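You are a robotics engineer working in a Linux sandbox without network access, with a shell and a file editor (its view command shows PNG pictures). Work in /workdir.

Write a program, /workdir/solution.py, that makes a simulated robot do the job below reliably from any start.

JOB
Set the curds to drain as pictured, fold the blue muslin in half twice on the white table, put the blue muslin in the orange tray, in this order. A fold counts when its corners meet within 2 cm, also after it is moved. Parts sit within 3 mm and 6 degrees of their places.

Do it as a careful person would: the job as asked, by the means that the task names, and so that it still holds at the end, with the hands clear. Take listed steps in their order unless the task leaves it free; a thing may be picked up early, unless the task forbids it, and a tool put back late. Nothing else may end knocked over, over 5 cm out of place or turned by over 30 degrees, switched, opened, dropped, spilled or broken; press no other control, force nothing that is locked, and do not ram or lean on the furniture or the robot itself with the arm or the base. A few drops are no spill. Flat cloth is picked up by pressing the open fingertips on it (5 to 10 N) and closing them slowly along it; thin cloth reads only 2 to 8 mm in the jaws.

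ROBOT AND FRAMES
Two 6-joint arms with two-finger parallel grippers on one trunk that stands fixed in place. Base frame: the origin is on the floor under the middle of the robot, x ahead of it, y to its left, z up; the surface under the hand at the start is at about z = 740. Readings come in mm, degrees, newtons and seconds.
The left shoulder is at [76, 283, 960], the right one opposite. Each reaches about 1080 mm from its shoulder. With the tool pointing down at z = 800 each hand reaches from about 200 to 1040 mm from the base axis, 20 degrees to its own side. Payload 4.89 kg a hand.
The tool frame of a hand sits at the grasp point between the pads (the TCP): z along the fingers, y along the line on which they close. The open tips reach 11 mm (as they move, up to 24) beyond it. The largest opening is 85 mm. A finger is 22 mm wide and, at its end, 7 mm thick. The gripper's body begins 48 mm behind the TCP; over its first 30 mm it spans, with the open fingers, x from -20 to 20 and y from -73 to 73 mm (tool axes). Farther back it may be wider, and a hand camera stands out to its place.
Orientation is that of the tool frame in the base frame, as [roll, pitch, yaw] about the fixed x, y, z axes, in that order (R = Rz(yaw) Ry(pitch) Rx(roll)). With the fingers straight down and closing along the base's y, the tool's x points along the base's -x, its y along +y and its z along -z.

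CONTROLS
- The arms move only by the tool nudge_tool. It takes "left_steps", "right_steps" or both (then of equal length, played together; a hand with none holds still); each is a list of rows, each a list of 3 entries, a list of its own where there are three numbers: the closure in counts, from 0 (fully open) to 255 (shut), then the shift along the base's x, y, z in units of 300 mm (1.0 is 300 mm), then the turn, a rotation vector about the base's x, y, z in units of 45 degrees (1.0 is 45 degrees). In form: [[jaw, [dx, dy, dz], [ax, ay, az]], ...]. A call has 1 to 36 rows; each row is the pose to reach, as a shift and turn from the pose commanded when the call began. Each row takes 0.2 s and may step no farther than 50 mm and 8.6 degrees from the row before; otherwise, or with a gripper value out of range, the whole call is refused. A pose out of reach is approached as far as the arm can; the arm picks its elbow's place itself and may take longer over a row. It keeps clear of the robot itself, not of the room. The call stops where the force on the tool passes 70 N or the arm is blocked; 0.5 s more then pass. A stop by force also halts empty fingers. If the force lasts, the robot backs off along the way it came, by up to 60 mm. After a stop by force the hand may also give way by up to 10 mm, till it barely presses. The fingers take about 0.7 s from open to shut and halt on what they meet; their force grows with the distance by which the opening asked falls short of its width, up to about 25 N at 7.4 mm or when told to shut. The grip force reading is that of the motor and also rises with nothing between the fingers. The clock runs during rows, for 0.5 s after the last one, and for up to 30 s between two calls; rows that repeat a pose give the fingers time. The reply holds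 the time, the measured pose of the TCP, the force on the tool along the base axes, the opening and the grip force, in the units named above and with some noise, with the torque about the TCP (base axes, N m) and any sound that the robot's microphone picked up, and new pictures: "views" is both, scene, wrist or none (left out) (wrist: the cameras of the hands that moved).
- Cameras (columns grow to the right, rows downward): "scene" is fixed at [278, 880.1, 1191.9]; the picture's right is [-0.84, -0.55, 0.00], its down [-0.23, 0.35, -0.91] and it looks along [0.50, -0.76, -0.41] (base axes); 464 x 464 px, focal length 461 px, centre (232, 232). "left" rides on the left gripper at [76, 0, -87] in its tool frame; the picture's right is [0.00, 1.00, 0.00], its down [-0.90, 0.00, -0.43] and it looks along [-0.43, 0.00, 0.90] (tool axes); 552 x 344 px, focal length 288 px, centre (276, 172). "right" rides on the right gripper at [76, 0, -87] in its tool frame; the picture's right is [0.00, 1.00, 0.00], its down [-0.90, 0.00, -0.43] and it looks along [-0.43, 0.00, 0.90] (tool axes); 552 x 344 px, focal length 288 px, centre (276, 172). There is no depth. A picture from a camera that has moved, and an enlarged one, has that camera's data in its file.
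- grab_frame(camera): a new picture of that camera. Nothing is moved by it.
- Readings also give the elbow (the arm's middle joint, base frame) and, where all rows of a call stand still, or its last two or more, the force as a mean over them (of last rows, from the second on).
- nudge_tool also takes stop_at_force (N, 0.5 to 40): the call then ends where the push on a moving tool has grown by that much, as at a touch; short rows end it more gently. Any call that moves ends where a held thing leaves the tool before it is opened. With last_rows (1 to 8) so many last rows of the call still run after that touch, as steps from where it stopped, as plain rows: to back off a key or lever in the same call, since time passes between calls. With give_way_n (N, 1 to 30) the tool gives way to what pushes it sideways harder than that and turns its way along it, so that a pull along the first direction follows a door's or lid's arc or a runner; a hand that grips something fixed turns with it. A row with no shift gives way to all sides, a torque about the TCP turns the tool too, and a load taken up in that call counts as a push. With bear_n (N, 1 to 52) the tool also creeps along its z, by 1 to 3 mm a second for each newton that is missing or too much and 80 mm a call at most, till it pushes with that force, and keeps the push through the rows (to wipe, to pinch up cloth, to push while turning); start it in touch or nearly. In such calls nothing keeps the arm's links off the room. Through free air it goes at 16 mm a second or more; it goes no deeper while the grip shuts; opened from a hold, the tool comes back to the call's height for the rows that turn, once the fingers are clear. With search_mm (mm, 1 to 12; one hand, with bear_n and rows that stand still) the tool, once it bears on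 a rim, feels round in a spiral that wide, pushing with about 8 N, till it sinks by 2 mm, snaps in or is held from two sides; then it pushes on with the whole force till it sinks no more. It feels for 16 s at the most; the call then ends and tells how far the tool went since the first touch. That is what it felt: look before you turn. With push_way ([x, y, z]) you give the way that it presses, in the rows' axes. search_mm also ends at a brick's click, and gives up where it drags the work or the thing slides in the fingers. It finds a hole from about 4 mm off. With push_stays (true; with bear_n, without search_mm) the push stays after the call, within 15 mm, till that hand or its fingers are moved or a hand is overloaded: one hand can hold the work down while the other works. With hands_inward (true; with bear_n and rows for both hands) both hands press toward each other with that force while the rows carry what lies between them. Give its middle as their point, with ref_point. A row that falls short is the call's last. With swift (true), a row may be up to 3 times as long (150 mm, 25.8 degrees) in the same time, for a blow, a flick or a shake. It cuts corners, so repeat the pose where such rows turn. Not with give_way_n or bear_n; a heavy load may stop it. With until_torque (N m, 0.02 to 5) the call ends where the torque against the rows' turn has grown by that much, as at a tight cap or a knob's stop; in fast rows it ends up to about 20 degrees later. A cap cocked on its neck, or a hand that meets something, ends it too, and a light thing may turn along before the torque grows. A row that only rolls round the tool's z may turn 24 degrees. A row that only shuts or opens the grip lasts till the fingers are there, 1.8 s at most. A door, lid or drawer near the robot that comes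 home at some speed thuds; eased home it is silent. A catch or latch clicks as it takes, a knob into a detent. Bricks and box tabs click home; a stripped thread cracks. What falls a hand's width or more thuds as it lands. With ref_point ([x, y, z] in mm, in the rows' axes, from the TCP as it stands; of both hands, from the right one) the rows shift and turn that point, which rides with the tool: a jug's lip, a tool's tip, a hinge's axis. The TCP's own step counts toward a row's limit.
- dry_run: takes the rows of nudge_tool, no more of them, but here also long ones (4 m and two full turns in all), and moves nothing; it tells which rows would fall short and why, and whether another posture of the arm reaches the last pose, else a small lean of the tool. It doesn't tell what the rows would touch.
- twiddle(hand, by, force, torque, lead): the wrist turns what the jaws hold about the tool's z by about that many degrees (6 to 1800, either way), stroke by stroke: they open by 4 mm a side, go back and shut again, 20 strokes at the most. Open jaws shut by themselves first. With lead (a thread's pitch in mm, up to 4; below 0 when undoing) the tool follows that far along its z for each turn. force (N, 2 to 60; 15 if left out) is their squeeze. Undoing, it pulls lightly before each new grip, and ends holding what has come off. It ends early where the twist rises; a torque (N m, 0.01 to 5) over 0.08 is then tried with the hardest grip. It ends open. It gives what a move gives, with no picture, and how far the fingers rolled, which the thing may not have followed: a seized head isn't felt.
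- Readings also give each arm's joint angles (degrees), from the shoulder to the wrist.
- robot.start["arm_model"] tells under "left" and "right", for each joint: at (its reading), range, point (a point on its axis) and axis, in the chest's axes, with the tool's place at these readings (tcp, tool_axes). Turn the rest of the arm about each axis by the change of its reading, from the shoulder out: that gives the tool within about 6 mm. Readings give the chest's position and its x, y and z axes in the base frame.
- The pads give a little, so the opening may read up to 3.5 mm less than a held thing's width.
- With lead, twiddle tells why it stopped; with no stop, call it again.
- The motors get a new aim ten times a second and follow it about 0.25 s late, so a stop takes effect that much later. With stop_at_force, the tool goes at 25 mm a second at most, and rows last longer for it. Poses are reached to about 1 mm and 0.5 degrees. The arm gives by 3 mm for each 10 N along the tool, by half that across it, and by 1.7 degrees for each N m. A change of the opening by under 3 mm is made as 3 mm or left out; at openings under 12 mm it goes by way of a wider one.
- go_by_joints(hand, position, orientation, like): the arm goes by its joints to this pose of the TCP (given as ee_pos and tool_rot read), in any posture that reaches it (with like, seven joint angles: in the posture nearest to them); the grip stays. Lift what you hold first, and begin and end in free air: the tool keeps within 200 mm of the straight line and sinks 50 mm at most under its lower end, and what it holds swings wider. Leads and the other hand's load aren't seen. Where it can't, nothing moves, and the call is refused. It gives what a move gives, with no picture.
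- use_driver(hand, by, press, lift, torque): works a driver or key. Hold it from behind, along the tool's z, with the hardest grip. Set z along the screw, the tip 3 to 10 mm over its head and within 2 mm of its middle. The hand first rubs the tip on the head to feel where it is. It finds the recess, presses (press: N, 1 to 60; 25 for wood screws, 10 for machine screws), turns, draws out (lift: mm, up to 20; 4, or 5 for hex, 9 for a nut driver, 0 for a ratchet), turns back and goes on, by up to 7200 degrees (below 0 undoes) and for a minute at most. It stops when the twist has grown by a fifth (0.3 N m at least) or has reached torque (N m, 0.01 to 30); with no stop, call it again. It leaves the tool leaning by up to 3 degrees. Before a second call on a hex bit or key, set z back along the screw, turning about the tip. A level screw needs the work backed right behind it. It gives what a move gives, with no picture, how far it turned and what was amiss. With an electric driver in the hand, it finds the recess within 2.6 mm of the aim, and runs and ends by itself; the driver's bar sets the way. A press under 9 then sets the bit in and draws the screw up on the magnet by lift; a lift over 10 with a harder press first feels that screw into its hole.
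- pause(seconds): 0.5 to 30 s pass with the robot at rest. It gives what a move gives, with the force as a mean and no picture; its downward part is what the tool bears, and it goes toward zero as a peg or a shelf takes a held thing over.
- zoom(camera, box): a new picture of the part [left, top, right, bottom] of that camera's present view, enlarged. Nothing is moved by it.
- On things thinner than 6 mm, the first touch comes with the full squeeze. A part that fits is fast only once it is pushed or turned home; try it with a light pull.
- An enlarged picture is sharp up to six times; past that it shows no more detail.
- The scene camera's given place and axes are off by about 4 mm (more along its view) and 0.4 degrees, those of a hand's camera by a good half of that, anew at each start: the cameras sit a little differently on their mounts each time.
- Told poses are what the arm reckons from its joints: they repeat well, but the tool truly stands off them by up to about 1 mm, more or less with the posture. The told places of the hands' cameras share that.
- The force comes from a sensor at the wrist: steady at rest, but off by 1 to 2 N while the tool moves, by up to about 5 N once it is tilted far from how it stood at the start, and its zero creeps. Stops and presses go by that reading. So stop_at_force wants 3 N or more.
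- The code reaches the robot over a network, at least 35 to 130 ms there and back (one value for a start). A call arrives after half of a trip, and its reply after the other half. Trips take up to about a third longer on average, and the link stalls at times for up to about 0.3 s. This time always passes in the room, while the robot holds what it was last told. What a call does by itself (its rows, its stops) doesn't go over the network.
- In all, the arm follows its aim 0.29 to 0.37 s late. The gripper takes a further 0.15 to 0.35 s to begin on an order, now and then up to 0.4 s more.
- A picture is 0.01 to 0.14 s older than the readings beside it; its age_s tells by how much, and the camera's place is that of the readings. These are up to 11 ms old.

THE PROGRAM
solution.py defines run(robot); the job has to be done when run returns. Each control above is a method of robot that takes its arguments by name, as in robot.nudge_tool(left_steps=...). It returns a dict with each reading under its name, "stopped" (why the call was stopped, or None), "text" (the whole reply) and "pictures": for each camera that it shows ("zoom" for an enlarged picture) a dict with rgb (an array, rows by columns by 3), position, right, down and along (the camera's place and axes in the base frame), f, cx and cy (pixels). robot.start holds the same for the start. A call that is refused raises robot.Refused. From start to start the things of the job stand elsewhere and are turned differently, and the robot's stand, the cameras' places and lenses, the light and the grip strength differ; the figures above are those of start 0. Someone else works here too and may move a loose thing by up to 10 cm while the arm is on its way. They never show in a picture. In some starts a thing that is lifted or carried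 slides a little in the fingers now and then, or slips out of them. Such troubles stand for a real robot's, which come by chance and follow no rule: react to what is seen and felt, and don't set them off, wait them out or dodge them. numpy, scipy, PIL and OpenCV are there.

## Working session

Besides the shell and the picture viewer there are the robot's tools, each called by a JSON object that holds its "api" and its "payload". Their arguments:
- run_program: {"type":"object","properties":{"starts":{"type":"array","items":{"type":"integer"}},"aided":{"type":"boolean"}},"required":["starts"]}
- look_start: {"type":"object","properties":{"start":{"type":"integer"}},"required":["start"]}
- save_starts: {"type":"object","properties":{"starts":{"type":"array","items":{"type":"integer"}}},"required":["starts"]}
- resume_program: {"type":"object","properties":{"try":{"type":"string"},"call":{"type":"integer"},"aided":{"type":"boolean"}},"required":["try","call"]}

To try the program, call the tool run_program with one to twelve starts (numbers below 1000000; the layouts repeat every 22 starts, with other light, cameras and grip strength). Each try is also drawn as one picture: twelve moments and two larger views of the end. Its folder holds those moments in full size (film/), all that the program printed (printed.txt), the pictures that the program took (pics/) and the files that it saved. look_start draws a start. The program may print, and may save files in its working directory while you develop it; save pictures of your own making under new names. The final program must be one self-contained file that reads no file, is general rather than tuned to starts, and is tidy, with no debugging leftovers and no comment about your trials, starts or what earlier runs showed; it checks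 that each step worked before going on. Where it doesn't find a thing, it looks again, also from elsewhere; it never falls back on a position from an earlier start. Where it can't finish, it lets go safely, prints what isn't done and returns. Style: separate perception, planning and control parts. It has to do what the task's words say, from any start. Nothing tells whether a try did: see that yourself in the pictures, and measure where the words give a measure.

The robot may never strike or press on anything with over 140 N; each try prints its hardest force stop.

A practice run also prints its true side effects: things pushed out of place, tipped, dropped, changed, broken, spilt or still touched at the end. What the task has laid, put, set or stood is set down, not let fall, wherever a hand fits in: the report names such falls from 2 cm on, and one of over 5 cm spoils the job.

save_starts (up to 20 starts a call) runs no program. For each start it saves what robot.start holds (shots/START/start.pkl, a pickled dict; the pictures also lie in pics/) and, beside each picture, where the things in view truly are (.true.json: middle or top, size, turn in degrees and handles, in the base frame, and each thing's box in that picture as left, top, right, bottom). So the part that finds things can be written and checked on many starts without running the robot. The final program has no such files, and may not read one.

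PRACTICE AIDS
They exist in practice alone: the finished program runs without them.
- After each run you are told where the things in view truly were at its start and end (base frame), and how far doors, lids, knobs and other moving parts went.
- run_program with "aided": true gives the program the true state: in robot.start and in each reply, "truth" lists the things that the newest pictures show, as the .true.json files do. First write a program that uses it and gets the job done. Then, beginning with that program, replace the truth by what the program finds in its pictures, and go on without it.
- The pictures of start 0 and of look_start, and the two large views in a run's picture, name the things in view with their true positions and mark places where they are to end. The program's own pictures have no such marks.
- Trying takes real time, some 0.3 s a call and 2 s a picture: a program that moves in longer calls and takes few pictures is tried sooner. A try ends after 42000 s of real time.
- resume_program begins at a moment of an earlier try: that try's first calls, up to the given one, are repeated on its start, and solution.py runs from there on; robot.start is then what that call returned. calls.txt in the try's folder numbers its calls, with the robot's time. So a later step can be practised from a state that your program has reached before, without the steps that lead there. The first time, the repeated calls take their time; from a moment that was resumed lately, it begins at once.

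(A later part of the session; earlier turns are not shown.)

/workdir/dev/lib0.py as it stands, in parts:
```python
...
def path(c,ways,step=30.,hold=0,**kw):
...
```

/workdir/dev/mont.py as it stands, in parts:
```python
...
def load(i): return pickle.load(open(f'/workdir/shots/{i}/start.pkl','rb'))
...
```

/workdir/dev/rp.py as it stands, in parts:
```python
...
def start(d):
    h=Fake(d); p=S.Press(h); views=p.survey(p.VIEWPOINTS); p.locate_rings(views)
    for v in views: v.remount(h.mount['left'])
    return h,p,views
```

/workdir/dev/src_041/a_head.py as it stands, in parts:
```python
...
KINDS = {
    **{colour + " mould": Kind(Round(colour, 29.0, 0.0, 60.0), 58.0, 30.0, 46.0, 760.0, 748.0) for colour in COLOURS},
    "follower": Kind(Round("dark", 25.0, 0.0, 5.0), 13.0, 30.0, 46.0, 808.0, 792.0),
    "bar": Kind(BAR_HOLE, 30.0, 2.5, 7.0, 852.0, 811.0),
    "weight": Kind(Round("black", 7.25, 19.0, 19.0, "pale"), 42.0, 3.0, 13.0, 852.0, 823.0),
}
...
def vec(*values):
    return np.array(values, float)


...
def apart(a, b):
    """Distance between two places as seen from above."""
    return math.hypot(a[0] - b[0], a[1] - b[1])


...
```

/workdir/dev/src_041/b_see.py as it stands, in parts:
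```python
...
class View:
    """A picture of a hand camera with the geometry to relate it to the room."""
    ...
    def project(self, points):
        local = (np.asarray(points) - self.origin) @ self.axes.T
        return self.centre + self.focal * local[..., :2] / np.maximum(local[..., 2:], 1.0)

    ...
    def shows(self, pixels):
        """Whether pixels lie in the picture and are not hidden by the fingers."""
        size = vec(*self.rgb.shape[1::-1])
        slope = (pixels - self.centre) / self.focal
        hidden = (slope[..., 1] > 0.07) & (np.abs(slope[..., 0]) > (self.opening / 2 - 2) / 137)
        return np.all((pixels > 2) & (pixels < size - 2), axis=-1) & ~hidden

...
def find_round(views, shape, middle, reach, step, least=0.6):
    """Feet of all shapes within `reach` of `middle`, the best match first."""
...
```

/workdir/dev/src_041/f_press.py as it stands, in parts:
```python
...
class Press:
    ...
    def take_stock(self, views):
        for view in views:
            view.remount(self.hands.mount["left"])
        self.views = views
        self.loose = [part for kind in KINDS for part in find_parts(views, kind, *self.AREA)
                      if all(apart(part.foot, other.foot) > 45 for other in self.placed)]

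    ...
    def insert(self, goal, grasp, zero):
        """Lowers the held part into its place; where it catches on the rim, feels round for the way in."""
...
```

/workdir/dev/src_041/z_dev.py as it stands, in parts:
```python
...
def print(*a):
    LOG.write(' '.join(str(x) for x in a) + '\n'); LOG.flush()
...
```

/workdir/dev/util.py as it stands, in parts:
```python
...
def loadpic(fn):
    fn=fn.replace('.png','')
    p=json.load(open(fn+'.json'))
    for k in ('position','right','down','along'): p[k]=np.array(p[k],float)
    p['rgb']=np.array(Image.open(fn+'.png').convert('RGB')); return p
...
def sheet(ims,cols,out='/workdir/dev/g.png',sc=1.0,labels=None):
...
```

{"api": "run_program", "payload": {"starts": [34,35,36,37,132,135,16,17,18,19,20,21], "aided": false}}

```text
start 34: the program ran to its end; ended at 389 s after 231 calls; force stops 0; side effects: none; picture: runs/043_start34/film.png
truly, at the start (base frame, mm): green curd mould middle [861.0, 183.0, 770.0], turned -103.0 degrees; stemmed follower middle [769.0, 279.0, 770.0], turned -65.0 degrees; ring weight middle [749.0, 376.0, 750.0], turned -73.0 degrees; yellow curd mould middle [945.0, 207.0, 770.0], turned -90.0 degrees; stemmed follower middle [852.0, 308.0, 770.0], turned -111.0 degrees; ring weight middle [867.0, 417.0, 750.0], turned -100.0 degrees; red curd mould middle [767.0, 191.0, 770.0], turned -92.0 degrees; stemmed follower middle [951.0, 328.0, 770.0], turned -99.0 degrees; ring weight middle [930.0, 415.0, 750.0], turned -85.0 degrees; pressing bar middle [661.0, 213.0, 746.0], turned -81.0 degrees; blue muslin middle [836.0, -121.0, 740.0], its own corners [[681.0, 38.0, 741.0], [678.0, -265.0, 741.0], [982.0, -273.0, 741.0], [984.0, 29.0, 742.0]], 100%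 lying open; white table top [950.0, -70.0, 740.0], turned -90.0 degrees; cloth tray top [860.0, -410.0, 744.0], turned -94.0 degrees
truly, at the end (base frame, mm): green curd mould middle [759.0, 106.0, 778.0], turned -103.0 degrees; stemmed follower middle [845.0, 105.0, 822.0], turned -65.0 degrees; ring weight middle [846.0, 105.0, 833.0], turned -73.0 degrees; yellow curd mould middle [845.0, 105.0, 778.0], turned -90.0 degrees; stemmed follower middle [931.0, 105.0, 822.0], turned -111.0 degrees; ring weight middle [759.0, 105.0, 833.0], turned -101.0 degrees; red curd mould middle [931.0, 105.0, 778.0], turned -123.0 degrees; stemmed follower middle [759.0, 106.0, 822.0], turned -99.0 degrees; ring weight middle [932.0, 105.0, 833.0], turned -85.0 degrees; pressing bar middle [846.0, 105.0, 817.0], turned 0.0 degrees; blue muslin middle [857.0, -416.0, 748.0], its own corners [[783.0, -479.0, 747.0], [785.0, -478.0, 746.0], [782.0, -479.0, 745.0], [792.0, -475.0, 749.0]], 27% lying open; white table top [950.0, -70.0, 740.0], turned -90.0 degrees; cloth tray top [860.0, -410.0, 744.0], turned -94.0 degrees; orange tray middle [860.0, -410.0, 755.0], turned -94.0 degrees
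The job is done.

start 35: the program ran to its end; ended at 423 s after 249 calls; force stops 0; side effects: none; picture: runs/043_start35/film.png
truly, at the start (base frame, mm): green curd mould middle [863.0, 210.0, 770.0], turned -93.0 degrees; stemmed follower middle [773.0, 195.0, 770.0], turned -102.0 degrees; ring weight middle [778.0, 380.0, 750.0], turned -79.0 degrees; yellow curd mould middle [1019.0, 203.0, 770.0], turned -104.0 degrees; stemmed follower middle [769.0, 297.0, 770.0], turned -74.0 degrees; ring weight middle [854.0, 363.0, 750.0], turned -82.0 degrees; red curd mould middle [677.0, 89.0, 770.0], turned -66.0 degrees; stemmed follower middle [941.0, 294.0, 770.0], turned -71.0 degrees; ring weight middle [929.0, 369.0, 750.0], turned -117.0 degrees; pressing bar middle [678.0, 314.0, 746.0], turned -102.0 degrees; blue muslin middle [836.0, -121.0, 740.0], its own corners [[681.0, 38.0, 741.0], [678.0, -265.0, 741.0], [982.0, -273.0, 741.0], [984.0, 29.0, 742.0]], 100% lying open; white table top [950.0, -70.0, 740.0], turned -90.0 degrees; cloth tray top [816.0, -449.0, 744.0], turned -85.0 degrees; orange tray middle [816.0, -449.0, 755.0], turned -85.0 degrees
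truly, at the end (base frame, mm): green curd mould middle [759.0, 105.0, 778.0], turned -91.0 degrees; stemmed follower middle [931.0, 105.0, 822.0], turned -102.0 degrees; ring weight middle [759.0, 105.0, 833.0], turned -79.0 degrees; yellow curd mould middle [845.0, 104.0, 778.0], turned -103.0 degrees; stemmed follower middle [845.0, 105.0, 822.0], turned -74.0 degrees; ring weight middle [846.0, 105.0, 833.0], turned -81.0 degrees; red curd mould middle [931.0, 104.0, 778.0], turned -67.0 degrees; stemmed follower middle [759.0, 105.0, 822.0], turned -71.0 degrees; ring weight middle [931.0, 105.0, 833.0], turned -118.0 degrees; pressing bar middle [845.0, 105.0, 817.0], turned 180.0 degrees; blue muslin middle [816.0, -465.0, 749.0], its own corners [[745.0, -532.0, 747.0], [750.0, -525.0, 746.0], [748.0, -530.0, 745.0], [750.0, -530.0, 749.0]], 26% lying open; white table top [950.0, -70.0, 740.0], turned -90.0 degrees; cloth tray top [816.0, -449.0, 744.0], turned -85.0 degrees; orange tray middle [816.0, -449.0, 755.0], turned -85.0 degrees
Trying again: the green mould is not in the fingers
The job is done.

start 36: the program ran to its end; ended at 372 s after 235 calls; force stops 0; side effects: none; picture: runs/043_start36/film.png
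truly, at the start (base frame, mm): green curd mould middle [852.0, 217.0, 770.0], turned -97.0 degrees; stemmed follower middle [750.0, 292.0, 770.0], turned -89.0 degrees; ring weight middle [764.0, 356.0, 750.0], turned -85.0 degrees; yellow curd mould middle [931.0, 219.0, 770.0], turned -92.0 degrees; stemmed follower middle [847.0, 301.0, 770.0], turned -90.0 degrees; ring weight middle [832.0, 365.0, 750.0], turned -98.0 degrees; red curd mould middle [758.0, 208.0, 770.0], turned -94.0 degrees; stemmed follower middle [940.0, 301.0, 770.0], turned -105.0 degrees; ring weight middle [953.0, 403.0, 750.0], turned -56.0 degrees; pressing bar middle [671.0, 260.0, 746.0], turned -92.0 degrees; blue muslin middle [836.0, -121.0, 740.0], its own corners [[681.0, 38.0, 741.0], [678.0, -265.0, 741.0], [982.0, -273.0, 741.0], [984.0, 29.0, 742.0]], 100% lying open; white table top [950.0, -70.0, 740.0], turned -90.0 degrees; cloth tray top [921.0, -419.0, 744.0], turned -87.0 degrees
truly, at the end (base frame, mm): green curd mould middle [758.0, 105.0, 778.0], turned -97.0 degrees; stemmed follower middle [759.0, 105.0, 822.0], turned -89.0 degrees; ring weight middle [846.0, 105.0, 833.0], turned -84.0 degrees; yellow curd mould middle [845.0, 105.0, 778.0], turned -92.0 degrees; stemmed follower middle [845.0, 105.0, 822.0], turned -89.0 degrees; ring weight middle [931.0, 104.0, 833.0], turned -99.0 degrees; red curd mould middle [931.0, 105.0, 778.0], turned -94.0 degrees; ring weight middle [760.0, 105.0, 833.0], turned -56.0 degrees; pressing bar middle [846.0, 105.0, 817.0], turned -180.0 degrees; blue muslin middle [913.0, -423.0, 748.0], its own corners [[849.0, -497.0, 747.0], [851.0, -494.0, 746.0], [851.0, -497.0, 745.0], [855.0, -493.0, 749.0]], 26% lying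 open; white table top [950.0, -70.0, 740.0], turned -90.0 degrees; cloth tray top [921.0, -419.0, 744.0], turned -87.0 degrees; orange tray middle [921.0, -419.0, 755.0], turned -87.0 degrees
The job is done.

start 37: the program ran to its end; ended at 380 s after 231 calls; force stops 0; side effects: none; picture: runs/043_start37/film.png
truly, at the start (base frame, mm): green curd mould middle [851.0, 182.0, 770.0], turned -91.0 degrees; stemmed follower middle [772.0, 344.0, 770.0], turned -81.0 degrees; ring weight middle [764.0, 416.0, 750.0], turned -97.0 degrees; yellow curd mould middle [926.0, 188.0, 770.0], turned -91.0 degrees; stemmed follower middle [847.0, 296.0, 770.0], turned -84.0 degrees; ring weight middle [852.0, 366.0, 750.0], turned -71.0 degrees; red curd mould middle [777.0, 207.0, 770.0], turned -90.0 degrees; stemmed follower middle [932.0, 280.0, 770.0], turned -92.0 degrees; ring weight middle [930.0, 394.0, 750.0], turned -106.0 degrees; pressing bar middle [684.0, 280.0, 746.0], turned -85.0 degrees; blue muslin middle [836.0, -121.0, 740.0], its own corners [[681.0, 38.0, 741.0], [678.0, -265.0, 741.0], [982.0, -273.0, 741.0], [984.0, 29.0, 742.0]], 100% lying open; white table top [950.0, -70.0, 740.0], turned -90.0 degrees; cloth tray top [841.0, -441.0, 744.0], turned -84.0 degrees
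truly, at the end (base frame, mm): green curd mould middle [758.0, 105.0, 778.0], turned -91.0 degrees; stemmed follower middle [759.0, 105.0, 822.0], turned -81.0 degrees; ring weight middle [759.0, 105.0, 833.0], turned -97.0 degrees; yellow curd mould middle [845.0, 105.0, 778.0], turned -91.0 degrees; stemmed follower middle [844.0, 105.0, 822.0], turned -83.0 degrees; ring weight middle [932.0, 105.0, 833.0], turned -71.0 degrees; red curd mould middle [931.0, 105.0, 778.0], turned -90.0 degrees; stemmed follower middle [931.0, 105.0, 822.0], turned -93.0 degrees; ring weight middle [844.0, 105.0, 833.0], turned -106.0 degrees; pressing bar middle [846.0, 105.0, 817.0], turned 0.0 degrees; blue muslin middle [840.0, -436.0, 749.0], its own corners [[780.0, -510.0, 747.0], [781.0, -513.0, 746.0], [778.0, -517.0, 745.0], [791.0, -506.0, 749.0]], 27% lying open; white table top [950.0, -70.0, 740.0], turned -90.0 degrees; cloth tray top [841.0, -441.0, 744.0], turned -84.0 degrees; orange tray middle [841.0, -441.0, 755.0], turned -84.0 degrees
The job is done.

start 132: the program ran to its end; ended at 499 s after 304 calls; force stops 0; side effects: none; picture: runs/043_start132/film.png
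truly, at the start (base frame, mm): green curd mould middle [851.0, 191.0, 770.0], turned -96.0 degrees; stemmed follower middle [787.0, 323.0, 770.0], turned -85.0 degrees; ring weight middle [772.0, 421.0, 750.0], turned -90.0 degrees; yellow curd mould middle [937.0, 200.0, 770.0], turned -91.0 degrees; stemmed follower middle [772.0, 215.0, 770.0], turned -77.0 degrees; ring weight middle [865.0, 404.0, 750.0], turned -60.0 degrees; red curd mould middle [652.0, 108.0, 770.0], turned -90.0 degrees; stemmed follower middle [888.0, 331.0, 770.0], turned -89.0 degrees; ring weight middle [954.0, 402.0, 750.0], turned -82.0 degrees; pressing bar middle [679.0, 297.0, 746.0], turned -73.0 degrees; blue muslin middle [836.0, -121.0, 740.0], its own corners [[681.0, 38.0, 741.0], [678.0, -265.0, 741.0], [982.0, -273.0, 741.0], [984.0, 30.0, 742.0]], 100% lying open; white table top [950.0, -70.0, 740.0], turned -90.0 degrees; cloth tray top [800.0, -435.0, 744.0], turned -72.0 degrees; orange tray middle [800.0, -435.0, 755.0], turned -72.0 degrees; leaflet middle [1096.0, 175.0, 873.0], turned -92.0 degrees
truly, at the end (base frame, mm): green curd mould middle [759.0, 106.0, 778.0], turned -96.0 degrees; stemmed follower middle [758.0, 105.0, 822.0], turned -86.0 degrees; ring weight middle [772.0, 421.0, 750.0], turned -90.0 degrees; yellow curd mould middle [845.0, 106.0, 778.0], turned -91.0 degrees; stemmed follower middle [930.0, 106.0, 822.0], turned -78.0 degrees; ring weight middle [843.0, 106.0, 833.0], turned -60.0 degrees; red curd mould middle [931.0, 105.0, 778.0], turned -90.0 degrees; stemmed follower middle [844.0, 106.0, 822.0], turned -89.0 degrees; ring weight middle [930.0, 105.0, 833.0], turned -82.0 degrees; pressing bar middle [845.0, 106.0,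 817.0], turned 0.0 degrees; blue muslin middle [836.0, -121.0, 740.0], its own corners [[681.0, 38.0, 741.0], [678.0, -265.0, 741.0], [982.0, -273.0, 741.0], [984.0, 30.0, 742.0]], 100% lying open; white table top [950.0, -70.0, 740.0], turned -90.0 degrees; cloth tray top [800.0, -435.0, 744.0], turned -72.0 degrees; orange tray middle [800.0, -435.0, 755.0], turned -72.0 degrees; leaflet middle [1096.0, 175.0, 873.0], turned -92.0 degrees
Trying again: the follower is not in the fingers
Trying again: the weight is not where it was
Trying again: the weight is not where it was
Trying again: the weight is not where it was
Trying again: the weight is not where it was
Trying again: the weight is not where it was
Trying again: the weight is not where it was
Trying again: the weight is not where it was
Not done: setting the curds to drain, the muslin's first fold, the muslin's second fold, putting the muslin in the tray; a weight could not be put in its place.

start 135: the program ran to its end; ended at 385 s after 231 calls; force stops 0; side effects: none; picture: runs/043_start135/film.png
truly, at the start (base frame, mm): green curd mould middle [847.0, 181.0, 770.0], turned -78.0 degrees; stemmed follower middle [749.0, 284.0, 770.0], turned -84.0 degrees; ring weight middle [766.0, 387.0, 750.0], turned -63.0 degrees; yellow curd mould middle [938.0, 202.0, 770.0], turned -104.0 degrees; stemmed follower middle [874.0, 311.0, 770.0], turned -86.0 degrees; ring weight middle [855.0, 408.0, 750.0], turned -119.0 degrees; red curd mould middle [752.0, 192.0, 770.0], turned -90.0 degrees; stemmed follower middle [1021.0, 283.0, 770.0], turned -80.0 degrees; ring weight middle [956.0, 383.0, 750.0], turned -77.0 degrees; pressing bar middle [682.0, 245.0, 746.0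], turned -85.0 degrees; blue muslin middle [836.0, -121.0, 740.0], its own corners [[681.0, 38.0, 741.0], [678.0, -265.0, 741.0], [982.0, -273.0, 741.0], [984.0, 29.0, 742.0]], 100% lying open; white table top [950.0, -70.0, 740.0], turned -90.0 degrees; cloth tray top [867.0, -447.0, 744.0], turned -114.0 degrees; mustard portion middle [600.0, 765.0, 752.0], turned -90.0 degrees; old wedge middle [717.0, 764.0, 752.0], turned 10.0 degrees
truly, at the end (base frame, mm): green curd mould middle [758.0, 105.0, 778.0], turned -78.0 degrees; stemmed follower middle [844.0, 105.0, 822.0], turned -85.0 degrees; ring weight middle [845.0, 105.0, 833.0], turned -63.0 degrees; yellow curd mould middle [845.0, 105.0, 778.0], turned -104.0 degrees; stemmed follower middle [759.0, 104.0, 822.0], turned -85.0 degrees; ring weight middle [760.0, 104.0, 833.0], turned -120.0 degrees; red curd mould middle [931.0, 105.0, 778.0], turned -70.0 degrees; stemmed follower middle [931.0, 106.0, 822.0], turned -80.0 degrees; ring weight middle [932.0, 106.0, 833.0], turned -77.0 degrees; pressing bar middle [846.0, 105.0, 817.0], turned 0.0 degrees; blue muslin middle [862.0, -452.0, 748.0], its own corners [[772.0, -484.0, 747.0], [771.0, -484.0, 746.0], [765.0, -485.0, 745.0], [780.0, -483.0, 749.0]], 28% lying open; white table top [950.0, -70.0, 740.0], turned -90.0 degrees; cloth tray top [867.0, -447.0, 744.0], turned -114.0 degrees; orange tray middle [867.0, -447.0, 755.0], turned -114.0 degrees
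The job is done.

start 16: the program ran to its end; ended at 402 s after 250 calls; force stops 0; side effects: none; picture: runs/043_start16/film.png
truly, at the start (base frame, mm): green curd mould middle [842.0, 177.0, 770.0], turned -86.0 degrees; stemmed follower middle [769.0, 289.0, 770.0], turned -94.0 degrees; ring weight middle [760.0, 397.0, 750.0], turned -111.0 degrees; yellow curd mould middle [970.0, 212.0, 770.0], turned -113.0 degrees; stemmed follower middle [876.0, 270.0, 770.0], turned -88.0 degrees; ring weight middle [823.0, 355.0, 750.0], turned -89.0 degrees; red curd mould middle [762.0, 210.0, 770.0], turned -81.0 degrees; stemmed follower middle [963.0, 306.0, 770.0], turned -84.0 degrees; ring weight middle [964.0, 416.0, 750.0], turned -129.0 degrees; pressing bar middle [645.0, 186.0, 746.0], turned -93.0 degrees; blue muslin middle [836.0, -121.0, 740.0], its own corners [[681.0, 38.0, 741.0], [678.0, -265.0, 741.0], [982.0, -273.0, 741.0], [984.0, 29.0, 742.0]], 100% lying open; white table top [950.0, -70.0, 740.0], turned -90.0 degrees; cloth tray top [887.0, -430.0, 744.0], turned -81.0 degrees; mustard portion middle [600.0, 765.0, 752.0], turned -90.0 degrees
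truly, at the end (base frame, mm): green curd mould middle [759.0, 105.0, 778.0], turned -86.0 degrees; stemmed follower middle [845.0, 105.0, 822.0], turned -95.0 degrees; ring weight middle [845.0, 105.0, 833.0], turned -124.0 degrees; yellow curd mould middle [845.0, 105.0, 778.0], turned -112.0 degrees; stemmed follower middle [931.0, 105.0, 822.0], turned -88.0 degrees; ring weight middle [931.0, 104.0, 833.0], turned -89.0 degrees; red curd mould middle [930.0, 105.0, 778.0], turned -81.0 degrees; stemmed follower middle [759.0, 105.0, 822.0], turned -79.0 degrees; ring weight middle [760.0, 105.0, 833.0], turned -129.0 degrees; pressing bar middle [845.0, 105.0, 817.0], turned 180.0 degrees; blue muslin middle [885.0, -435.0, 748.0], its own corners [[825.0, -515.0, 747.0], [828.0, -509.0, 746.0], [825.0, -512.0, 745.0], [833.0, -510.0, 749.0]], 26% lying open; white table top [950.0, -70.0, 740.0], turned -90.0 degrees; cloth tray top [887.0, -430.0, 744.0], turned -81.0 degrees; orange tray middle [887.0, -430.0, 755.0], turned -81.0 degrees
Trying again: stopped in row 12 (left hand): the held thing left the tool; the commanded pose is now the measured one
The job is done.

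start 17: the program ran to its end; ended at 407 s after 251 calls; force stops 0; side effects: none; picture: runs/043_start17/film.png
truly, at the start (base frame, mm): green curd mould middle [858.0, 189.0, 770.0], turned -109.0 degrees; stemmed follower middle [771.0, 282.0, 770.0], turned -84.0 degrees; ring weight middle [763.0, 414.0, 750.0], turned -58.0 degrees; yellow curd mould middle [947.0, 217.0, 770.0], turned -86.0 degrees; stemmed follower middle [874.0, 291.0, 770.0], turned -95.0 degrees; ring weight middle [867.0, 368.0, 750.0], turned -99.0 degrees; red curd mould middle [765.0, 209.0, 770.0], turned -88.0 degrees; stemmed follower middle [951.0, 325.0, 770.0], turned -69.0 degrees; ring weight middle [943.0, 411.0, 750.0], turned -102.0 degrees; pressing bar middle [665.0, 246.0, 746.0], turned -97.0 degrees; blue muslin middle [836.0, -121.0, 740.0], its own corners [[681.0, 38.0, 741.0], [678.0, -265.0, 741.0], [982.0, -273.0, 741.0], [984.0, 29.0, 742.0]], 100% lying open; white table top [950.0, -70.0, 740.0], turned -90.0 degrees; cloth tray top [794.0, -439.0, 744.0], turned -64.0 degrees; orange tray middle [794.0, -439.0, 755.0], turned -64.0 degrees
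truly, at the end (base frame, mm): green curd mould middle [759.0, 105.0, 778.0], turned -109.0 degrees; stemmed follower middle [846.0, 105.0, 822.0], turned -84.0 degrees; ring weight middle [759.0, 105.0, 833.0], turned -58.0 degrees; yellow curd mould middle [845.0, 105.0, 778.0], turned -85.0 degrees; ring weight middle [932.0, 105.0, 833.0], turned -99.0 degrees; red curd mould middle [931.0, 105.0, 778.0], turned -88.0 degrees; stemmed follower middle [759.0, 105.0, 822.0], turned -70.0 degrees; ring weight middle [846.0, 105.0, 833.0], turned -101.0 degrees; pressing bar middle [847.0, 105.0, 817.0], turned -180.0 degrees; blue muslin middle [787.0, -442.0, 748.0], its own corners [[759.0, -537.0, 747.0], [758.0, -534.0, 746.0], [755.0, -538.0, 745.0], [765.0, -531.0, 749.0]], 27% lying open; white table top [950.0, -70.0, 740.0], turned -90.0 degrees; cloth tray top [794.0, -439.0, 744.0], turned -64.0 degrees; orange tray middle [794.0, -439.0, 755.0], turned -64.0 degrees
Trying again: the yellow mould is not in the fingers
The job is done.

start 18: the program ran to its end; ended at 374 s after 231 calls; force stops 0; side effects: none; picture: runs/043_start18/film.png
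truly, at the start (base frame, mm): green curd mould middle [852.0, 204.0, 770.0], turned -96.0 degrees; stemmed follower middle [708.0, 314.0, 770.0], turned -102.0 degrees; ring weight middle [785.0, 381.0, 750.0], turned -80.0 degrees; yellow curd mould middle [949.0, 210.0, 770.0], turned -88.0 degrees; stemmed follower middle [802.0, 293.0, 770.0], turned -92.0 degrees; ring weight middle [865.0, 413.0, 750.0], turned -119.0 degrees; red curd mould middle [762.0, 204.0, 770.0], turned -100.0 degrees; stemmed follower middle [883.0, 289.0, 770.0], turned -55.0 degrees; ring weight middle [961.0, 375.0, 750.0], turned -78.0 degrees; pressing bar middle [635.0, 262.0, 746.0], turned -91.0 degrees; blue muslin middle [836.0, -121.0, 740.0], its own corners [[681.0, 38.0, 741.0], [678.0, -265.0, 741.0], [982.0, -273.0, 741.0], [984.0, 29.0, 742.0]], 100% lying open; white table top [950.0, -70.0, 740.0], turned -90.0 degrees; cloth tray top [858.0, -447.0, 744.0], turned -121.0 degrees; orange tray middle [858.0, -447.0, 755.0], turned -121.0 degrees
truly, at the end (base frame, mm): green curd mould middle [759.0, 105.0, 778.0], turned -96.0 degrees; stemmed follower middle [759.0, 105.0, 822.0], turned -103.0 degrees; ring weight middle [846.0, 105.0, 833.0], turned -79.0 degrees; yellow curd mould middle [845.0, 105.0, 778.0], turned -88.0 degrees; stemmed follower middle [845.0, 105.0, 822.0], turned -92.0 degrees; ring weight middle [759.0, 105.0, 833.0], turned -120.0 degrees; red curd mould middle [931.0, 106.0, 778.0], turned -100.0 degrees; ring weight middle [932.0, 105.0, 833.0], turned -78.0 degrees; pressing bar middle [846.0, 105.0, 817.0], turned 180.0 degrees; blue muslin middle [858.0, -439.0, 748.0], its own corners [[881.0, -533.0, 747.0], [881.0,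 -530.0, 746.0], [882.0, -537.0, 745.0], [883.0, -525.0, 749.0]], 27% lying open; white table top [950.0, -70.0, 740.0], turned -90.0 degrees; cloth tray top [858.0, -447.0, 744.0], turned -121.0 degrees; orange tray middle [858.0, -447.0, 755.0], turned -121.0 degrees
The job is done.

start 19: the program ran to its end; ended at 414 s after 254 calls; force stops 0; side effects: none; picture: runs/043_start19/film.png
truly, at the start (base frame, mm): green curd mould middle [842.0, 188.0, 770.0], turned -90.0 degrees; stemmed follower middle [767.0, 214.0, 770.0], turned -95.0 degrees; ring weight middle [837.0, 434.0, 750.0], turned -78.0 degrees; yellow curd mould middle [938.0, 184.0, 770.0], turned -117.0 degrees; stemmed follower middle [873.0, 330.0, 770.0], turned -93.0 degrees; ring weight middle [793.0, 367.0, 750.0], turned -107.0 degrees; red curd mould middle [666.0, 103.0, 770.0], turned -89.0 degrees; stemmed follower middle [965.0, 317.0, 770.0], turned -84.0 degrees; ring weight middle [969.0, 406.0, 750.0], turned -60.0 degrees; pressing bar middle [685.0, 270.0, 746.0], turned -86.0 degrees; blue muslin middle [836.0, -121.0, 740.0], its own corners [[681.0, 38.0, 741.0], [678.0, -265.0, 741.0], [982.0, -273.0, 741.0], [984.0, 30.0, 742.0]], 100% lying open; white table top [950.0, -70.0, 740.0], turned -90.0 degrees; cloth tray top [908.0, -440.0, 744.0], turned -88.0 degrees
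truly, at the end (base frame, mm): green curd mould middle [759.0, 106.0, 778.0], turned -89.0 degrees; stemmed follower middle [931.0, 106.0, 822.0], turned -95.0 degrees; ring weight middle [837.0, 434.0, 750.0], turned -78.0 degrees; yellow curd mould middle [845.0, 106.0, 778.0], turned -117.0 degrees; stemmed follower middle [845.0, 106.0, 822.0], turned -93.0 degrees; ring weight middle [793.0, 367.0, 750.0], turned -107.0 degrees; red curd mould middle [931.0, 106.0, 778.0], turned -89.0 degrees; stemmed follower middle [758.0, 106.0, 822.0], turned -84.0 degrees; ring weight middle [969.0, 406.0, 750.0], turned -60.0 degrees; pressing bar middle [845.0, 106.0, 817.0], turned 0.0 degrees; blue muslin middle [836.0, -121.0, 740.0], its own corners [[681.0, 38.0, 741.0], [678.0, -265.0, 741.0], [982.0, -273.0, 741.0], [984.0, 30.0, 742.0]], 100% lying open; white table top [950.0, -70.0, 740.0], turned -90.0 degrees; cloth tray top [908.0, -440.0, 744.0], turned -88.0 degrees; orange tray middle [908.0, -440.0, 755.0], turned -88.0 degrees; leaflet middle [1132.0, 190.0, 873.0], turned -96.0 degrees
Trying again: the weight is not where it was
Trying again: the weight is not where it was
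Trying again: the weight is not where it was
Trying again: the weight is not where it was
Trying again: the weight is not where it was
Trying again: the weight is not where it was
Trying again: the weight is not where it was
Not done: setting the curds to drain, the muslin's first fold, the muslin's second fold, putting the muslin in the tray; a weight could not be put in its place.

start 20: the program ran to its end; ended at 373 s after 231 calls; force stops 0; side effects: none; picture: runs/043_start20/film.png
truly, at the start (base frame, mm): green curd mould middle [844.0, 183.0, 770.0], turned -95.0 degrees; stemmed follower middle [758.0, 309.0, 770.0], turned -89.0 degrees; ring weight middle [747.0, 397.0, 750.0], turned -97.0 degrees; yellow curd mould middle [934.0, 210.0, 770.0], turned -98.0 degrees; stemmed follower middle [842.0, 283.0, 770.0], turned -83.0 degrees; ring weight middle [820.0, 406.0, 750.0], turned -105.0 degrees; red curd mould middle [754.0, 210.0, 770.0], turned -73.0 degrees; stemmed follower middle [928.0, 296.0, 770.0], turned -84.0 degrees; ring weight middle [926.0, 377.0, 750.0], turned -101.0 degrees; pressing bar middle [642.0, 244.0, 746.0], turned -92.0 degrees; blue muslin middle [836.0, -121.0, 740.0], its own corners [[681.0, 38.0, 741.0], [678.0, -265.0, 741.0], [982.0, -273.0, 741.0], [984.0, 29.0, 742.0]], 100% lying open; white table top [950.0, -70.0, 740.0], turned -90.0 degrees; cloth tray top [863.0, -410.0, 744.0], turned -89.0 degrees; orange tray middle [863.0, -410.0, 755.0], turned -89.0 degrees
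truly, at the end (base frame, mm): green curd mould middle [759.0, 105.0, 778.0], turned -94.0 degrees; stemmed follower middle [759.0, 105.0, 822.0], turned -89.0 degrees; ring weight middle [760.0, 105.0, 833.0], turned -97.0 degrees; yellow curd mould middle [845.0, 105.0, 778.0], turned -98.0 degrees; stemmed follower middle [845.0, 105.0, 822.0], turned -83.0 degrees; ring weight middle [845.0, 105.0, 833.0], turned -105.0 degrees; red curd mould middle [931.0, 105.0, 778.0], turned -73.0 degrees; stemmed follower middle [931.0, 105.0, 822.0], turned -84.0 degrees; ring weight middle [931.0, 105.0, 833.0], turned -101.0 degrees; pressing bar middle [845.0, 106.0, 817.0], turned 180.0 degrees; blue muslin middle [857.0, -420.0, 748.0], its own corners [[789.0, -493.0, 747.0], [791.0, -486.0, 746.0], [789.0, -491.0, 745.0], [798.0, -489.0, 749.0]], 26% lying open; white table top [950.0, -70.0, 740.0], turned -90.0 degrees; cloth tray top [863.0, -410.0, 744.0], turned -89.0 degrees; orange tray middle [863.0, -410.0, 755.0], turned -89.0 degrees
The job is done.

start 21: the program ran to its end; ended at 451 s after 263 calls; force stops 0; side effects: none; picture: runs/043_start21/film.png
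truly, at the start (base frame, mm): green curd mould middle [860.0, 221.0, 770.0], turned -88.0 degrees; stemmed follower middle [753.0, 294.0, 770.0], turned -96.0 degrees; ring weight middle [739.0, 369.0, 750.0], turned -84.0 degrees; yellow curd mould middle [941.0, 219.0, 770.0], turned -89.0 degrees; stemmed follower middle [842.0, 306.0, 770.0], turned -80.0 degrees; ring weight middle [824.0, 403.0, 750.0], turned -74.0 degrees; red curd mould middle [780.0, 212.0, 770.0], turned -85.0 degrees; stemmed follower middle [933.0, 338.0, 770.0], turned -109.0 degrees; ring weight middle [908.0, 417.0, 750.0], turned -93.0 degrees; pressing bar middle [663.0, 272.0, 746.0], turned -102.0 degrees; blue muslin middle [836.0, -121.0, 740.0], its own corners [[681.0, 38.0, 741.0], [678.0, -265.0, 741.0], [982.0, -273.0, 741.0], [984.0, 29.0, 742.0]], 100% lying open; white table top [950.0, -70.0, 740.0], turned -90.0 degrees; cloth tray top [850.0, -433.0, 744.0], turned -113.0 degrees; mustard portion middle [600.0, 765.0, 752.0], turned -90.0 degrees
truly, at the end (base frame, mm): green curd mould middle [759.0, 105.0, 778.0], turned -45.0 degrees; stemmed follower middle [844.0, 105.0, 822.0], turned -96.0 degrees; ring weight middle [844.0, 105.0, 833.0], turned -84.0 degrees; yellow curd mould middle [845.0, 105.0, 778.0], turned -89.0 degrees; ring weight middle [759.0, 105.0, 833.0], turned -74.0 degrees; red curd mould middle [931.0, 105.0, 778.0], turned -83.0 degrees; stemmed follower middle [759.0, 105.0, 822.0], turned -109.0 degrees; ring weight middle [931.0, 105.0, 833.0], turned -93.0 degrees; pressing bar middle [846.0, 105.0, 817.0], turned -180.0 degrees; blue muslin middle [852.0, -434.0, 747.0], its own corners [[756.0, -473.0, 746.0], [769.0,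 -475.0, 746.0], [766.0, -476.0, 745.0], [764.0, -471.0, 749.0]], 27% lying open; white table top [950.0, -70.0, 740.0], turned -90.0 degrees; cloth tray top [850.0, -433.0, 744.0], turned -113.0 degrees; orange tray middle [850.0, -433.0, 755.0], turned -113.0 degrees
Trying again: stopped in row 13 (left hand): the held thing left the tool; the commanded pose is now the measured one
The job is done.
```

```bash
cd /workdir; ls runs/043_start19/ ; ls runs/043_start19/pics | tail -30 | tr '\n' ' '; echo; grep -n "" runs/043_start19/calls.txt | sed -n '135,175p' | tr '\n' ';'; cat dev/util.py; cat dev/rp.py
```

```text
calls.txt
film
film.png
pics
printed.txt
solution.py
261_left.json 261_left.png 263_left.json 263_left.png 265_left.json 265_left.png 267_left.json 267_left.png 270_left.json 270_left.png 272_left.json 272_left.png 274_left.json 274_left.png 276_left.json 276_left.png 279_left.json 279_left.png 281_left.json 281_left.png 283_left.json 283_left.png 285_left.json 285_left.png 287_left.json 287_left.png 289_left.json 289_left.png 291_left.json 291_left.png 
135:135 192.8 s nudge_tool;136:136 192.9 s grab_frame;137:137 195.3 s nudge_tool;138:138 195.4 s grab_frame;139:139 197.5 s nudge_tool;140:140 197.6 s grab_frame;141:141 200.0 s nudge_tool;142:142 200.1 s grab_frame;143:143 201.8 s nudge_tool;144:144 201.9 s grab_frame;145:145 207.6 s nudge_tool;146:146 207.7 s grab_frame;147:147 213.6 s nudge_tool;148:148 213.7 s grab_frame;149:149 216.1 s nudge_tool;150:150 216.2 s grab_frame;151:151 218.3 s nudge_tool;152:152 218.4 s grab_frame;153:153 220.8 s nudge_tool;154:154 220.8 s grab_frame;155:155 222.6 s nudge_tool;156:156 222.6 s grab_frame;157:157 228.4 s nudge_tool;158:158 228.5 s grab_frame;159:159 230.4 s nudge_tool;160:160 230.5 s grab_frame;161:161 233.8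 s nudge_tool;162:162 233.8 s grab_frame;163:163 237.2 s nudge_tool;164:164 237.3 s grab_frame;165:165 249.7 s nudge_tool;166:166 249.8 s grab_frame;167:167 252.3 s nudge_tool;168:168 252.4 s grab_frame;169:169 254.5 s nudge_tool;170:170 254.6 s grab_frame;171:171 256.9 s nudge_tool;172:172 257.1 s grab_frame;173:173 258.9 s nudge_tool;174:174 259.0 s grab_frame;175:175 264.7 s nudge_tool;import json, numpy as np, cv2, glob
from PIL import Image
def loadpic(fn):
    fn=fn.replace('.png','')
    p=json.load(open(fn+'.json'))
    for k in ('position','right','down','along'): p[k]=np.array(p[k],float)
    p['rgb']=np.array(Image.open(fn+'.png').convert('RGB')); return p
def project(pic, P):
    d = np.asarray(P, float) - np.asarray(pic['position'])
    z = d @ np.asarray(pic['along'])
    return np.stack([pic['cx'] + pic['f']*(d@np.asarray(pic['right']))/z, pic['cy'] + pic['f']*(d@np.asarray(pic['down']))/z], -1)
def back(pic,uv,z):
    uv=np.asarray(uv,float)
    d=pic['along']+((uv[...,0:1]-pic['cx'])*pic['right']+(uv[...,1:2]-pic['cy'])*pic['down'])/pic['f']
    return pic['position']+d*((z-pic['position'][2])/d[...,2:3])
def rect(pic,c,z,half,res):
    n=int(2*half/res); g=(np.arange(n)-(n-1)/2)*res
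    X,Y=np.meshgrid(c[0]+g,c[1]+g,indexing='ij')
    uv=project(pic,np.stack([X,Y,np.full_like(X,z)],-1)).astype(np.float32)-0.5
    return cv2.remap(pic['rgb'],uv[...,0],uv[...,1],cv2.INTER_LINEAR)
def lastrun(k=-1): return sorted(glob.glob('/workdir/runs/*'))[k]
import pickle
def rec(run,s):
    R=pickle.load(open('/workdir/runs/%s_start%d/rec.pkl'%(run,s),'rb'))
    for r in R:
        for k in ('position','right','down','along'): r['pic'][k]=np.array(r['pic'][k],float)
    return R
def sheet(ims,cols,out='/workdir/dev/g.png',sc=1.0,labels=None):
    ims=[cv2.resize(np.ascontiguousarray(i),None,fx=sc,fy=sc,interpolation=cv2.INTER_AREA) if sc!=1 else np.ascontiguousarray(i).copy() for i in ims]
    h=max(i.shape[0] for i in ims); w=max(i.shape[1] for i in ims)
    W=np.zeros((h*((len(ims)+cols-1)//cols),w*cols,3),np.uint8)
    for n,i in enumerate(ims):
        if labels: cv2.putText(i,str(labels[n]),(3,12),cv2.FONT_HERSHEY_SIMPLEX,0.42,(255,0,255),1)
        W[h*(n//cols):h*(n//cols)+i.shape[0],w*(n%cols):w*(n%cols)+i.shape[1]]=i
    Image.fromarray(W).save(out)
import sys,glob; sys.path.insert(0,'/workdir/dev'); sys.path.insert(0,'/workdir')
from util import *
import solution as S
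np.set_printoptions(precision=2,suppress=True,linewidth=200)
class Fake:
    def __init__(s,d):
        s.files=sorted(f[:-4] for f in glob.glob(d+'/pics/*.png') if '/000_' not in f); s.i=0; s.mount={'left':np.zeros(7),'right':np.zeros(7)}
    def travel(s,*a): pass
    def nxt(s):
        s.i+=1; return S.View(loadpic(s.files[s.i-1]),85.0,s.mount['left'])
    def look(s,h): return s.nxt()
    def enlarge(s,*a): return s.nxt()
    def get(s,n): return S.View(loadpic([f for f in s.files if f.split('/')[-1].startswith('%03d_'%n)][0]),85.0,s.mount['left'])
def start(d):
    h=Fake(d); p=S.Press(h); views=p.survey(p.VIEWPOINTS); p.locate_rings(views)
    for v in views: v.remount(h.mount['left'])
    return h,p,views
```

```bash
cd /workdir; cat > dev/f1.py <<'E'
import sys; sys.path.insert(0,'/workdir/dev')
from rp import *
ims=[];lab=[]
for s,P in ((19,[(837,434),(793,367),(969,406)]),(132,[(772,421)])):
    d='runs/043_start%d'%s
    h,p,views=start(d); p.take_stock(views)
    print(s,[(q.kind,q.foot[:2]) for q in p.loose if q.kind=='weight'])
    fs=[f for f in h.files]
    # sight views: low camera
    for f in fs[-45:]:
        pic=loadpic(f)
        if pic['position'][2]<1040 and pic['position'][1]>230:
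            v=S.View(pic,85.0,h.mount['left'])
            print(f[-8:],pic['position'],[(np.round(a[:2]),round(b,2)) for q in P for a,b in S.find_round([v],S.KINDS['weight'].outline,S.vec(*q,740),20,1.5,0.05)[:1]])
            if len(ims)<(2 if s==19 else 4): ims.append(pic['rgb']); lab.append(f[-20:])
sheet(ims,2,labels=lab)
E
python3 dev/f1.py
```

```text
19 [('weight', array([970. , 407.5])), ('weight', array([792.5, 367.5])), ('weight', array([840., 435.]))]
195_left [704.9 370.2 967.1] [(array([838., 435.]), np.float64(0.99)), (array([790., 368.]), np.float64(0.18)), (array([970., 407.]), np.float64(0.96))]
215_left [701.2 369.4 966.4] [(array([838., 435.]), np.float64(0.99)), (array([788., 368.]), np.float64(0.25)), (array([970., 407.]), np.float64(0.95))]
235_left [702.2 368.  966.7] [(array([838., 435.]), np.float64(0.99)), (array([788., 368.]), np.float64(0.36)), (array([970., 407.]), np.float64(0.98))]
255_left [704.4 369.4 966.6] [(array([838., 435.]), np.float64(0.99)), (array([788., 368.]), np.float64(0.26)), (array([970., 407.]), np.float64(0.94))]
274_left [701.8 367.4 967. ] [(array([838., 435.]), np.float64(0.99)), (array([788., 368.]), np.float64(0.31)), (array([970., 407.]), np.float64(0.93))]
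132 [('weight', array([955. , 402.5])), ('weight', array([865., 405.])), ('weight', array([772.5, 422.5]))]
249_left [696.3 422.9 979.1] [(array([770., 422.]), np.float64(0.53))]
269_left [696.2 423.  978.5] [(array([768., 422.]), np.float64(0.57))]
289_left [696.  420.6 978.6] [(array([770., 422.]), np.float64(0.53))]
308_left [696.6 422.3 978.4] [(array([770., 422.]), np.float64(0.44))]
328_left [696.9 420.4 979.5] [(array([770., 422.]), np.float64(0.52))]
```

View /workdir/dev/g.png

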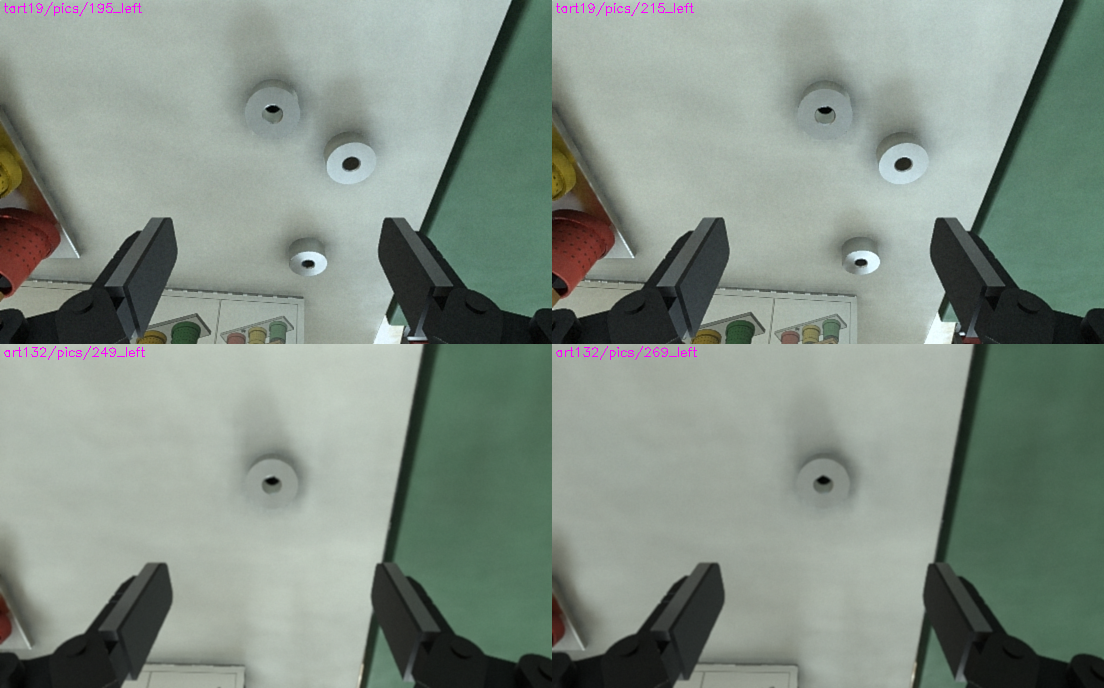

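```bash
cd /workdir; cat > dev/f2.py <<'E'
import sys,math; sys.path.insert(0,'/workdir/dev')
from rp import *
from multiprocessing import Pool
def job(d):
    h,p,views=start(d); out=[]
    sv={}
    for k in S.KINDS:
        r=S.find_round(views,S.KINDS[k].outline,p.AREA[0],p.AREA[1]+(S.PITCH if k=='bar' else 0),2.5,0.3)
        sv[k]=r
    W=[a for a,b in sv['weight'][:3]]
    for f in h.files:
        pic=json.load(open(f+'.json'))
        if not f.endswith('left') or abs(pic['position'][2]-960)>60 or pic['position'][1]<230 or pic['position'][0]<560: continue
        v=S.View(loadpic(f),85.0,h.mount['left'])
        for w in W:
            px=v.project(w+19*S.Z)
            if not v.shows(px) or np.abs(px-[276,140]).max()>120: continue
            r=S.find_round([v],S.KINDS['weight'].outline,w,6,1.5,0.02)[:1]
            ang=math.degrees(math.atan2(S.apart(w,v.origin),v.origin[2]-759))
            if r: out.append((ang,r[0][1],np.linalg.norm(w-v.origin)))
    return d,{k:[round(float(b),2) for a,b in r[:(4 if k in('weight','follower','bar') else 2)]] for k,r in sv.items()},out
if __name__=='__main__':
    ds=sorted(glob.glob('runs/043_*')+glob.glob('runs/036_*'))
    with Pool(4) as P: R=P.map(job,ds)
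    A=[]
    for d,sv,out in R: print(d[5:],list(sv.values())); A+=out
    A=np.array(A); A=A[A[:,1]>0.1]
    for lo in range(10,65,5):
        m=(A[:,0]>=lo)&(A[:,0]<lo+5)
        if m.any(): print(lo,m.sum(),np.percentile(A[m,1],[0,5,20,50]))
E
nproc; time python3 dev/f2.py
```

```text
2
036_start110 [[0.97], [0.99], [0.97], [0.96, 0.94, 0.93, 0.32], [0.99, 0.99, 0.98, 0.5], [0.96, 0.96, 0.92, 0.45]]
036_start111 [[0.94], [0.99], [0.8], [0.96, 0.96, 0.94], [0.99, 0.98, 0.98, 0.65], [0.96, 0.96, 0.95]]
036_start112 [[0.96], [0.99], [0.93], [0.92, 0.81, 0.75, 0.3], [0.99, 0.99, 0.98, 0.61], [0.98, 0.97, 0.96]]
036_start113 [[0.98], [0.99], [0.91], [0.96, 0.96, 0.93, 0.3], [0.99, 0.99, 0.98, 0.49], [0.98, 0.97, 0.97]]
036_start114 [[0.93], [0.99], [0.83], [0.96, 0.94, 0.91, 0.38], [0.99, 0.99, 0.97, 0.46], [0.97, 0.97, 0.95, 0.41]]
036_start115 [[0.95], [0.99], [0.83], [0.96, 0.95, 0.94], [1.0, 0.99, 0.99, 0.61], [0.99, 0.96, 0.95]]
036_start116 [[0.97], [0.99], [0.84], [0.96, 0.93, 0.92, 0.3], [0.99, 0.99, 0.98, 0.41], [0.99, 0.98, 0.97, 0.34]]
036_start117 [[0.96], [0.99], [0.92], [0.98, 0.94, 0.92], [0.99, 0.99, 0.97, 0.43], [0.99, 0.98, 0.97]]
036_start118 [[0.96], [0.98], [0.9], [0.98, 0.95, 0.92], [0.99, 0.99, 0.99, 0.72], [0.99, 0.99, 0.95]]
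036_start119 [[0.96], [1.0], [0.94], [0.96, 0.95, 0.92, 0.38], [1.0, 1.0, 0.99, 0.71], [0.98, 0.95, 0.95]]
036_start120 [[0.96], [0.99], [0.85], [0.93, 0.92, 0.82], [0.99, 0.98, 0.98, 0.35], [0.97, 0.95, 0.93]]
036_start121 [[0.93, 0.31], [0.98], [0.9], [0.97, 0.95, 0.92], [0.99, 0.98, 0.97, 0.65], [0.98, 0.93, 0.89]]
043_start132 [[0.94], [0.99], [0.9], [0.95, 0.94, 0.93, 0.38], [0.99, 0.97, 0.97, 0.71], [0.97, 0.87, 0.78, 0.52]]
043_start135 [[0.96], [0.98], [0.86], [0.95, 0.94, 0.92], [0.99, 0.99, 0.98, 0.41], [0.98, 0.98, 0.95]]
043_start16 [[0.95], [0.99], [0.89], [0.97, 0.96, 0.93], [1.0, 0.99, 0.99, 0.4], [0.98, 0.98, 0.97]]
043_start17 [[0.94], [0.98], [0.82], [0.91, 0.88, 0.82], [0.97, 0.96, 0.96, 0.6], [0.98, 0.94, 0.91]]
043_start18 [[0.93], [0.98], [0.81], [0.95, 0.93, 0.91, 0.38], [0.99, 0.98, 0.97, 0.55], [0.97, 0.97, 0.96, 0.32]]
043_start19 [[0.95, 0.31], [0.99], [0.96], [0.97, 0.92, 0.92, 0.5], [0.99, 0.99, 0.97, 0.82], [0.98, 0.96, 0.95]]
043_start20 [[0.95], [0.99], [0.88], [0.96, 0.94, 0.92], [0.99, 0.98, 0.98, 0.76], [0.97, 0.97, 0.95]]
043_start21 [[0.98], [0.99], [0.89], [0.96, 0.96, 0.93], [0.99, 0.98, 0.98, 0.96], [0.98, 0.96, 0.95]]
043_start34 [[0.94], [0.98], [0.82], [0.93, 0.92, 0.91, 0.32], [0.99, 0.98, 0.98, 0.7], [0.98, 0.95, 0.91]]
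043_start35 [[0.98], [0.99], [0.97], [0.98, 0.92, 0.9], [0.99, 0.99, 0.99, 0.71], [0.99, 0.99, 0.97]]
043_start36 [[0.96, 0.33], [0.98], [0.9], [0.98, 0.96, 0.92, 0.35], [0.99, 0.98, 0.98, 0.74], [0.98, 0.95, 0.88, 0.35]]
043_start37 [[0.98], [0.98], [0.85], [0.96, 0.94, 0.94, 0.4], [0.98, 0.98, 0.97, 0.91], [0.98, 0.97, 0.94]]
10 3 [0.99 0.99 0.99 0.99]
15 55 [0.43 0.47 0.99 1.  ]
20 56 [0.14 0.25 0.99 0.99]
25 19 [0.72 0.96 0.99 0.99]
30 15 [0.8  0.86 0.98 0.99]
35 31 [0.71 0.83 0.98 0.99]
40 6 [0.94 0.95 0.97 0.97]
45 2 [0.85 0.85 0.88 0.92]
real	0m56.459s
user	1m44.828s
sys	0m5.809s
```

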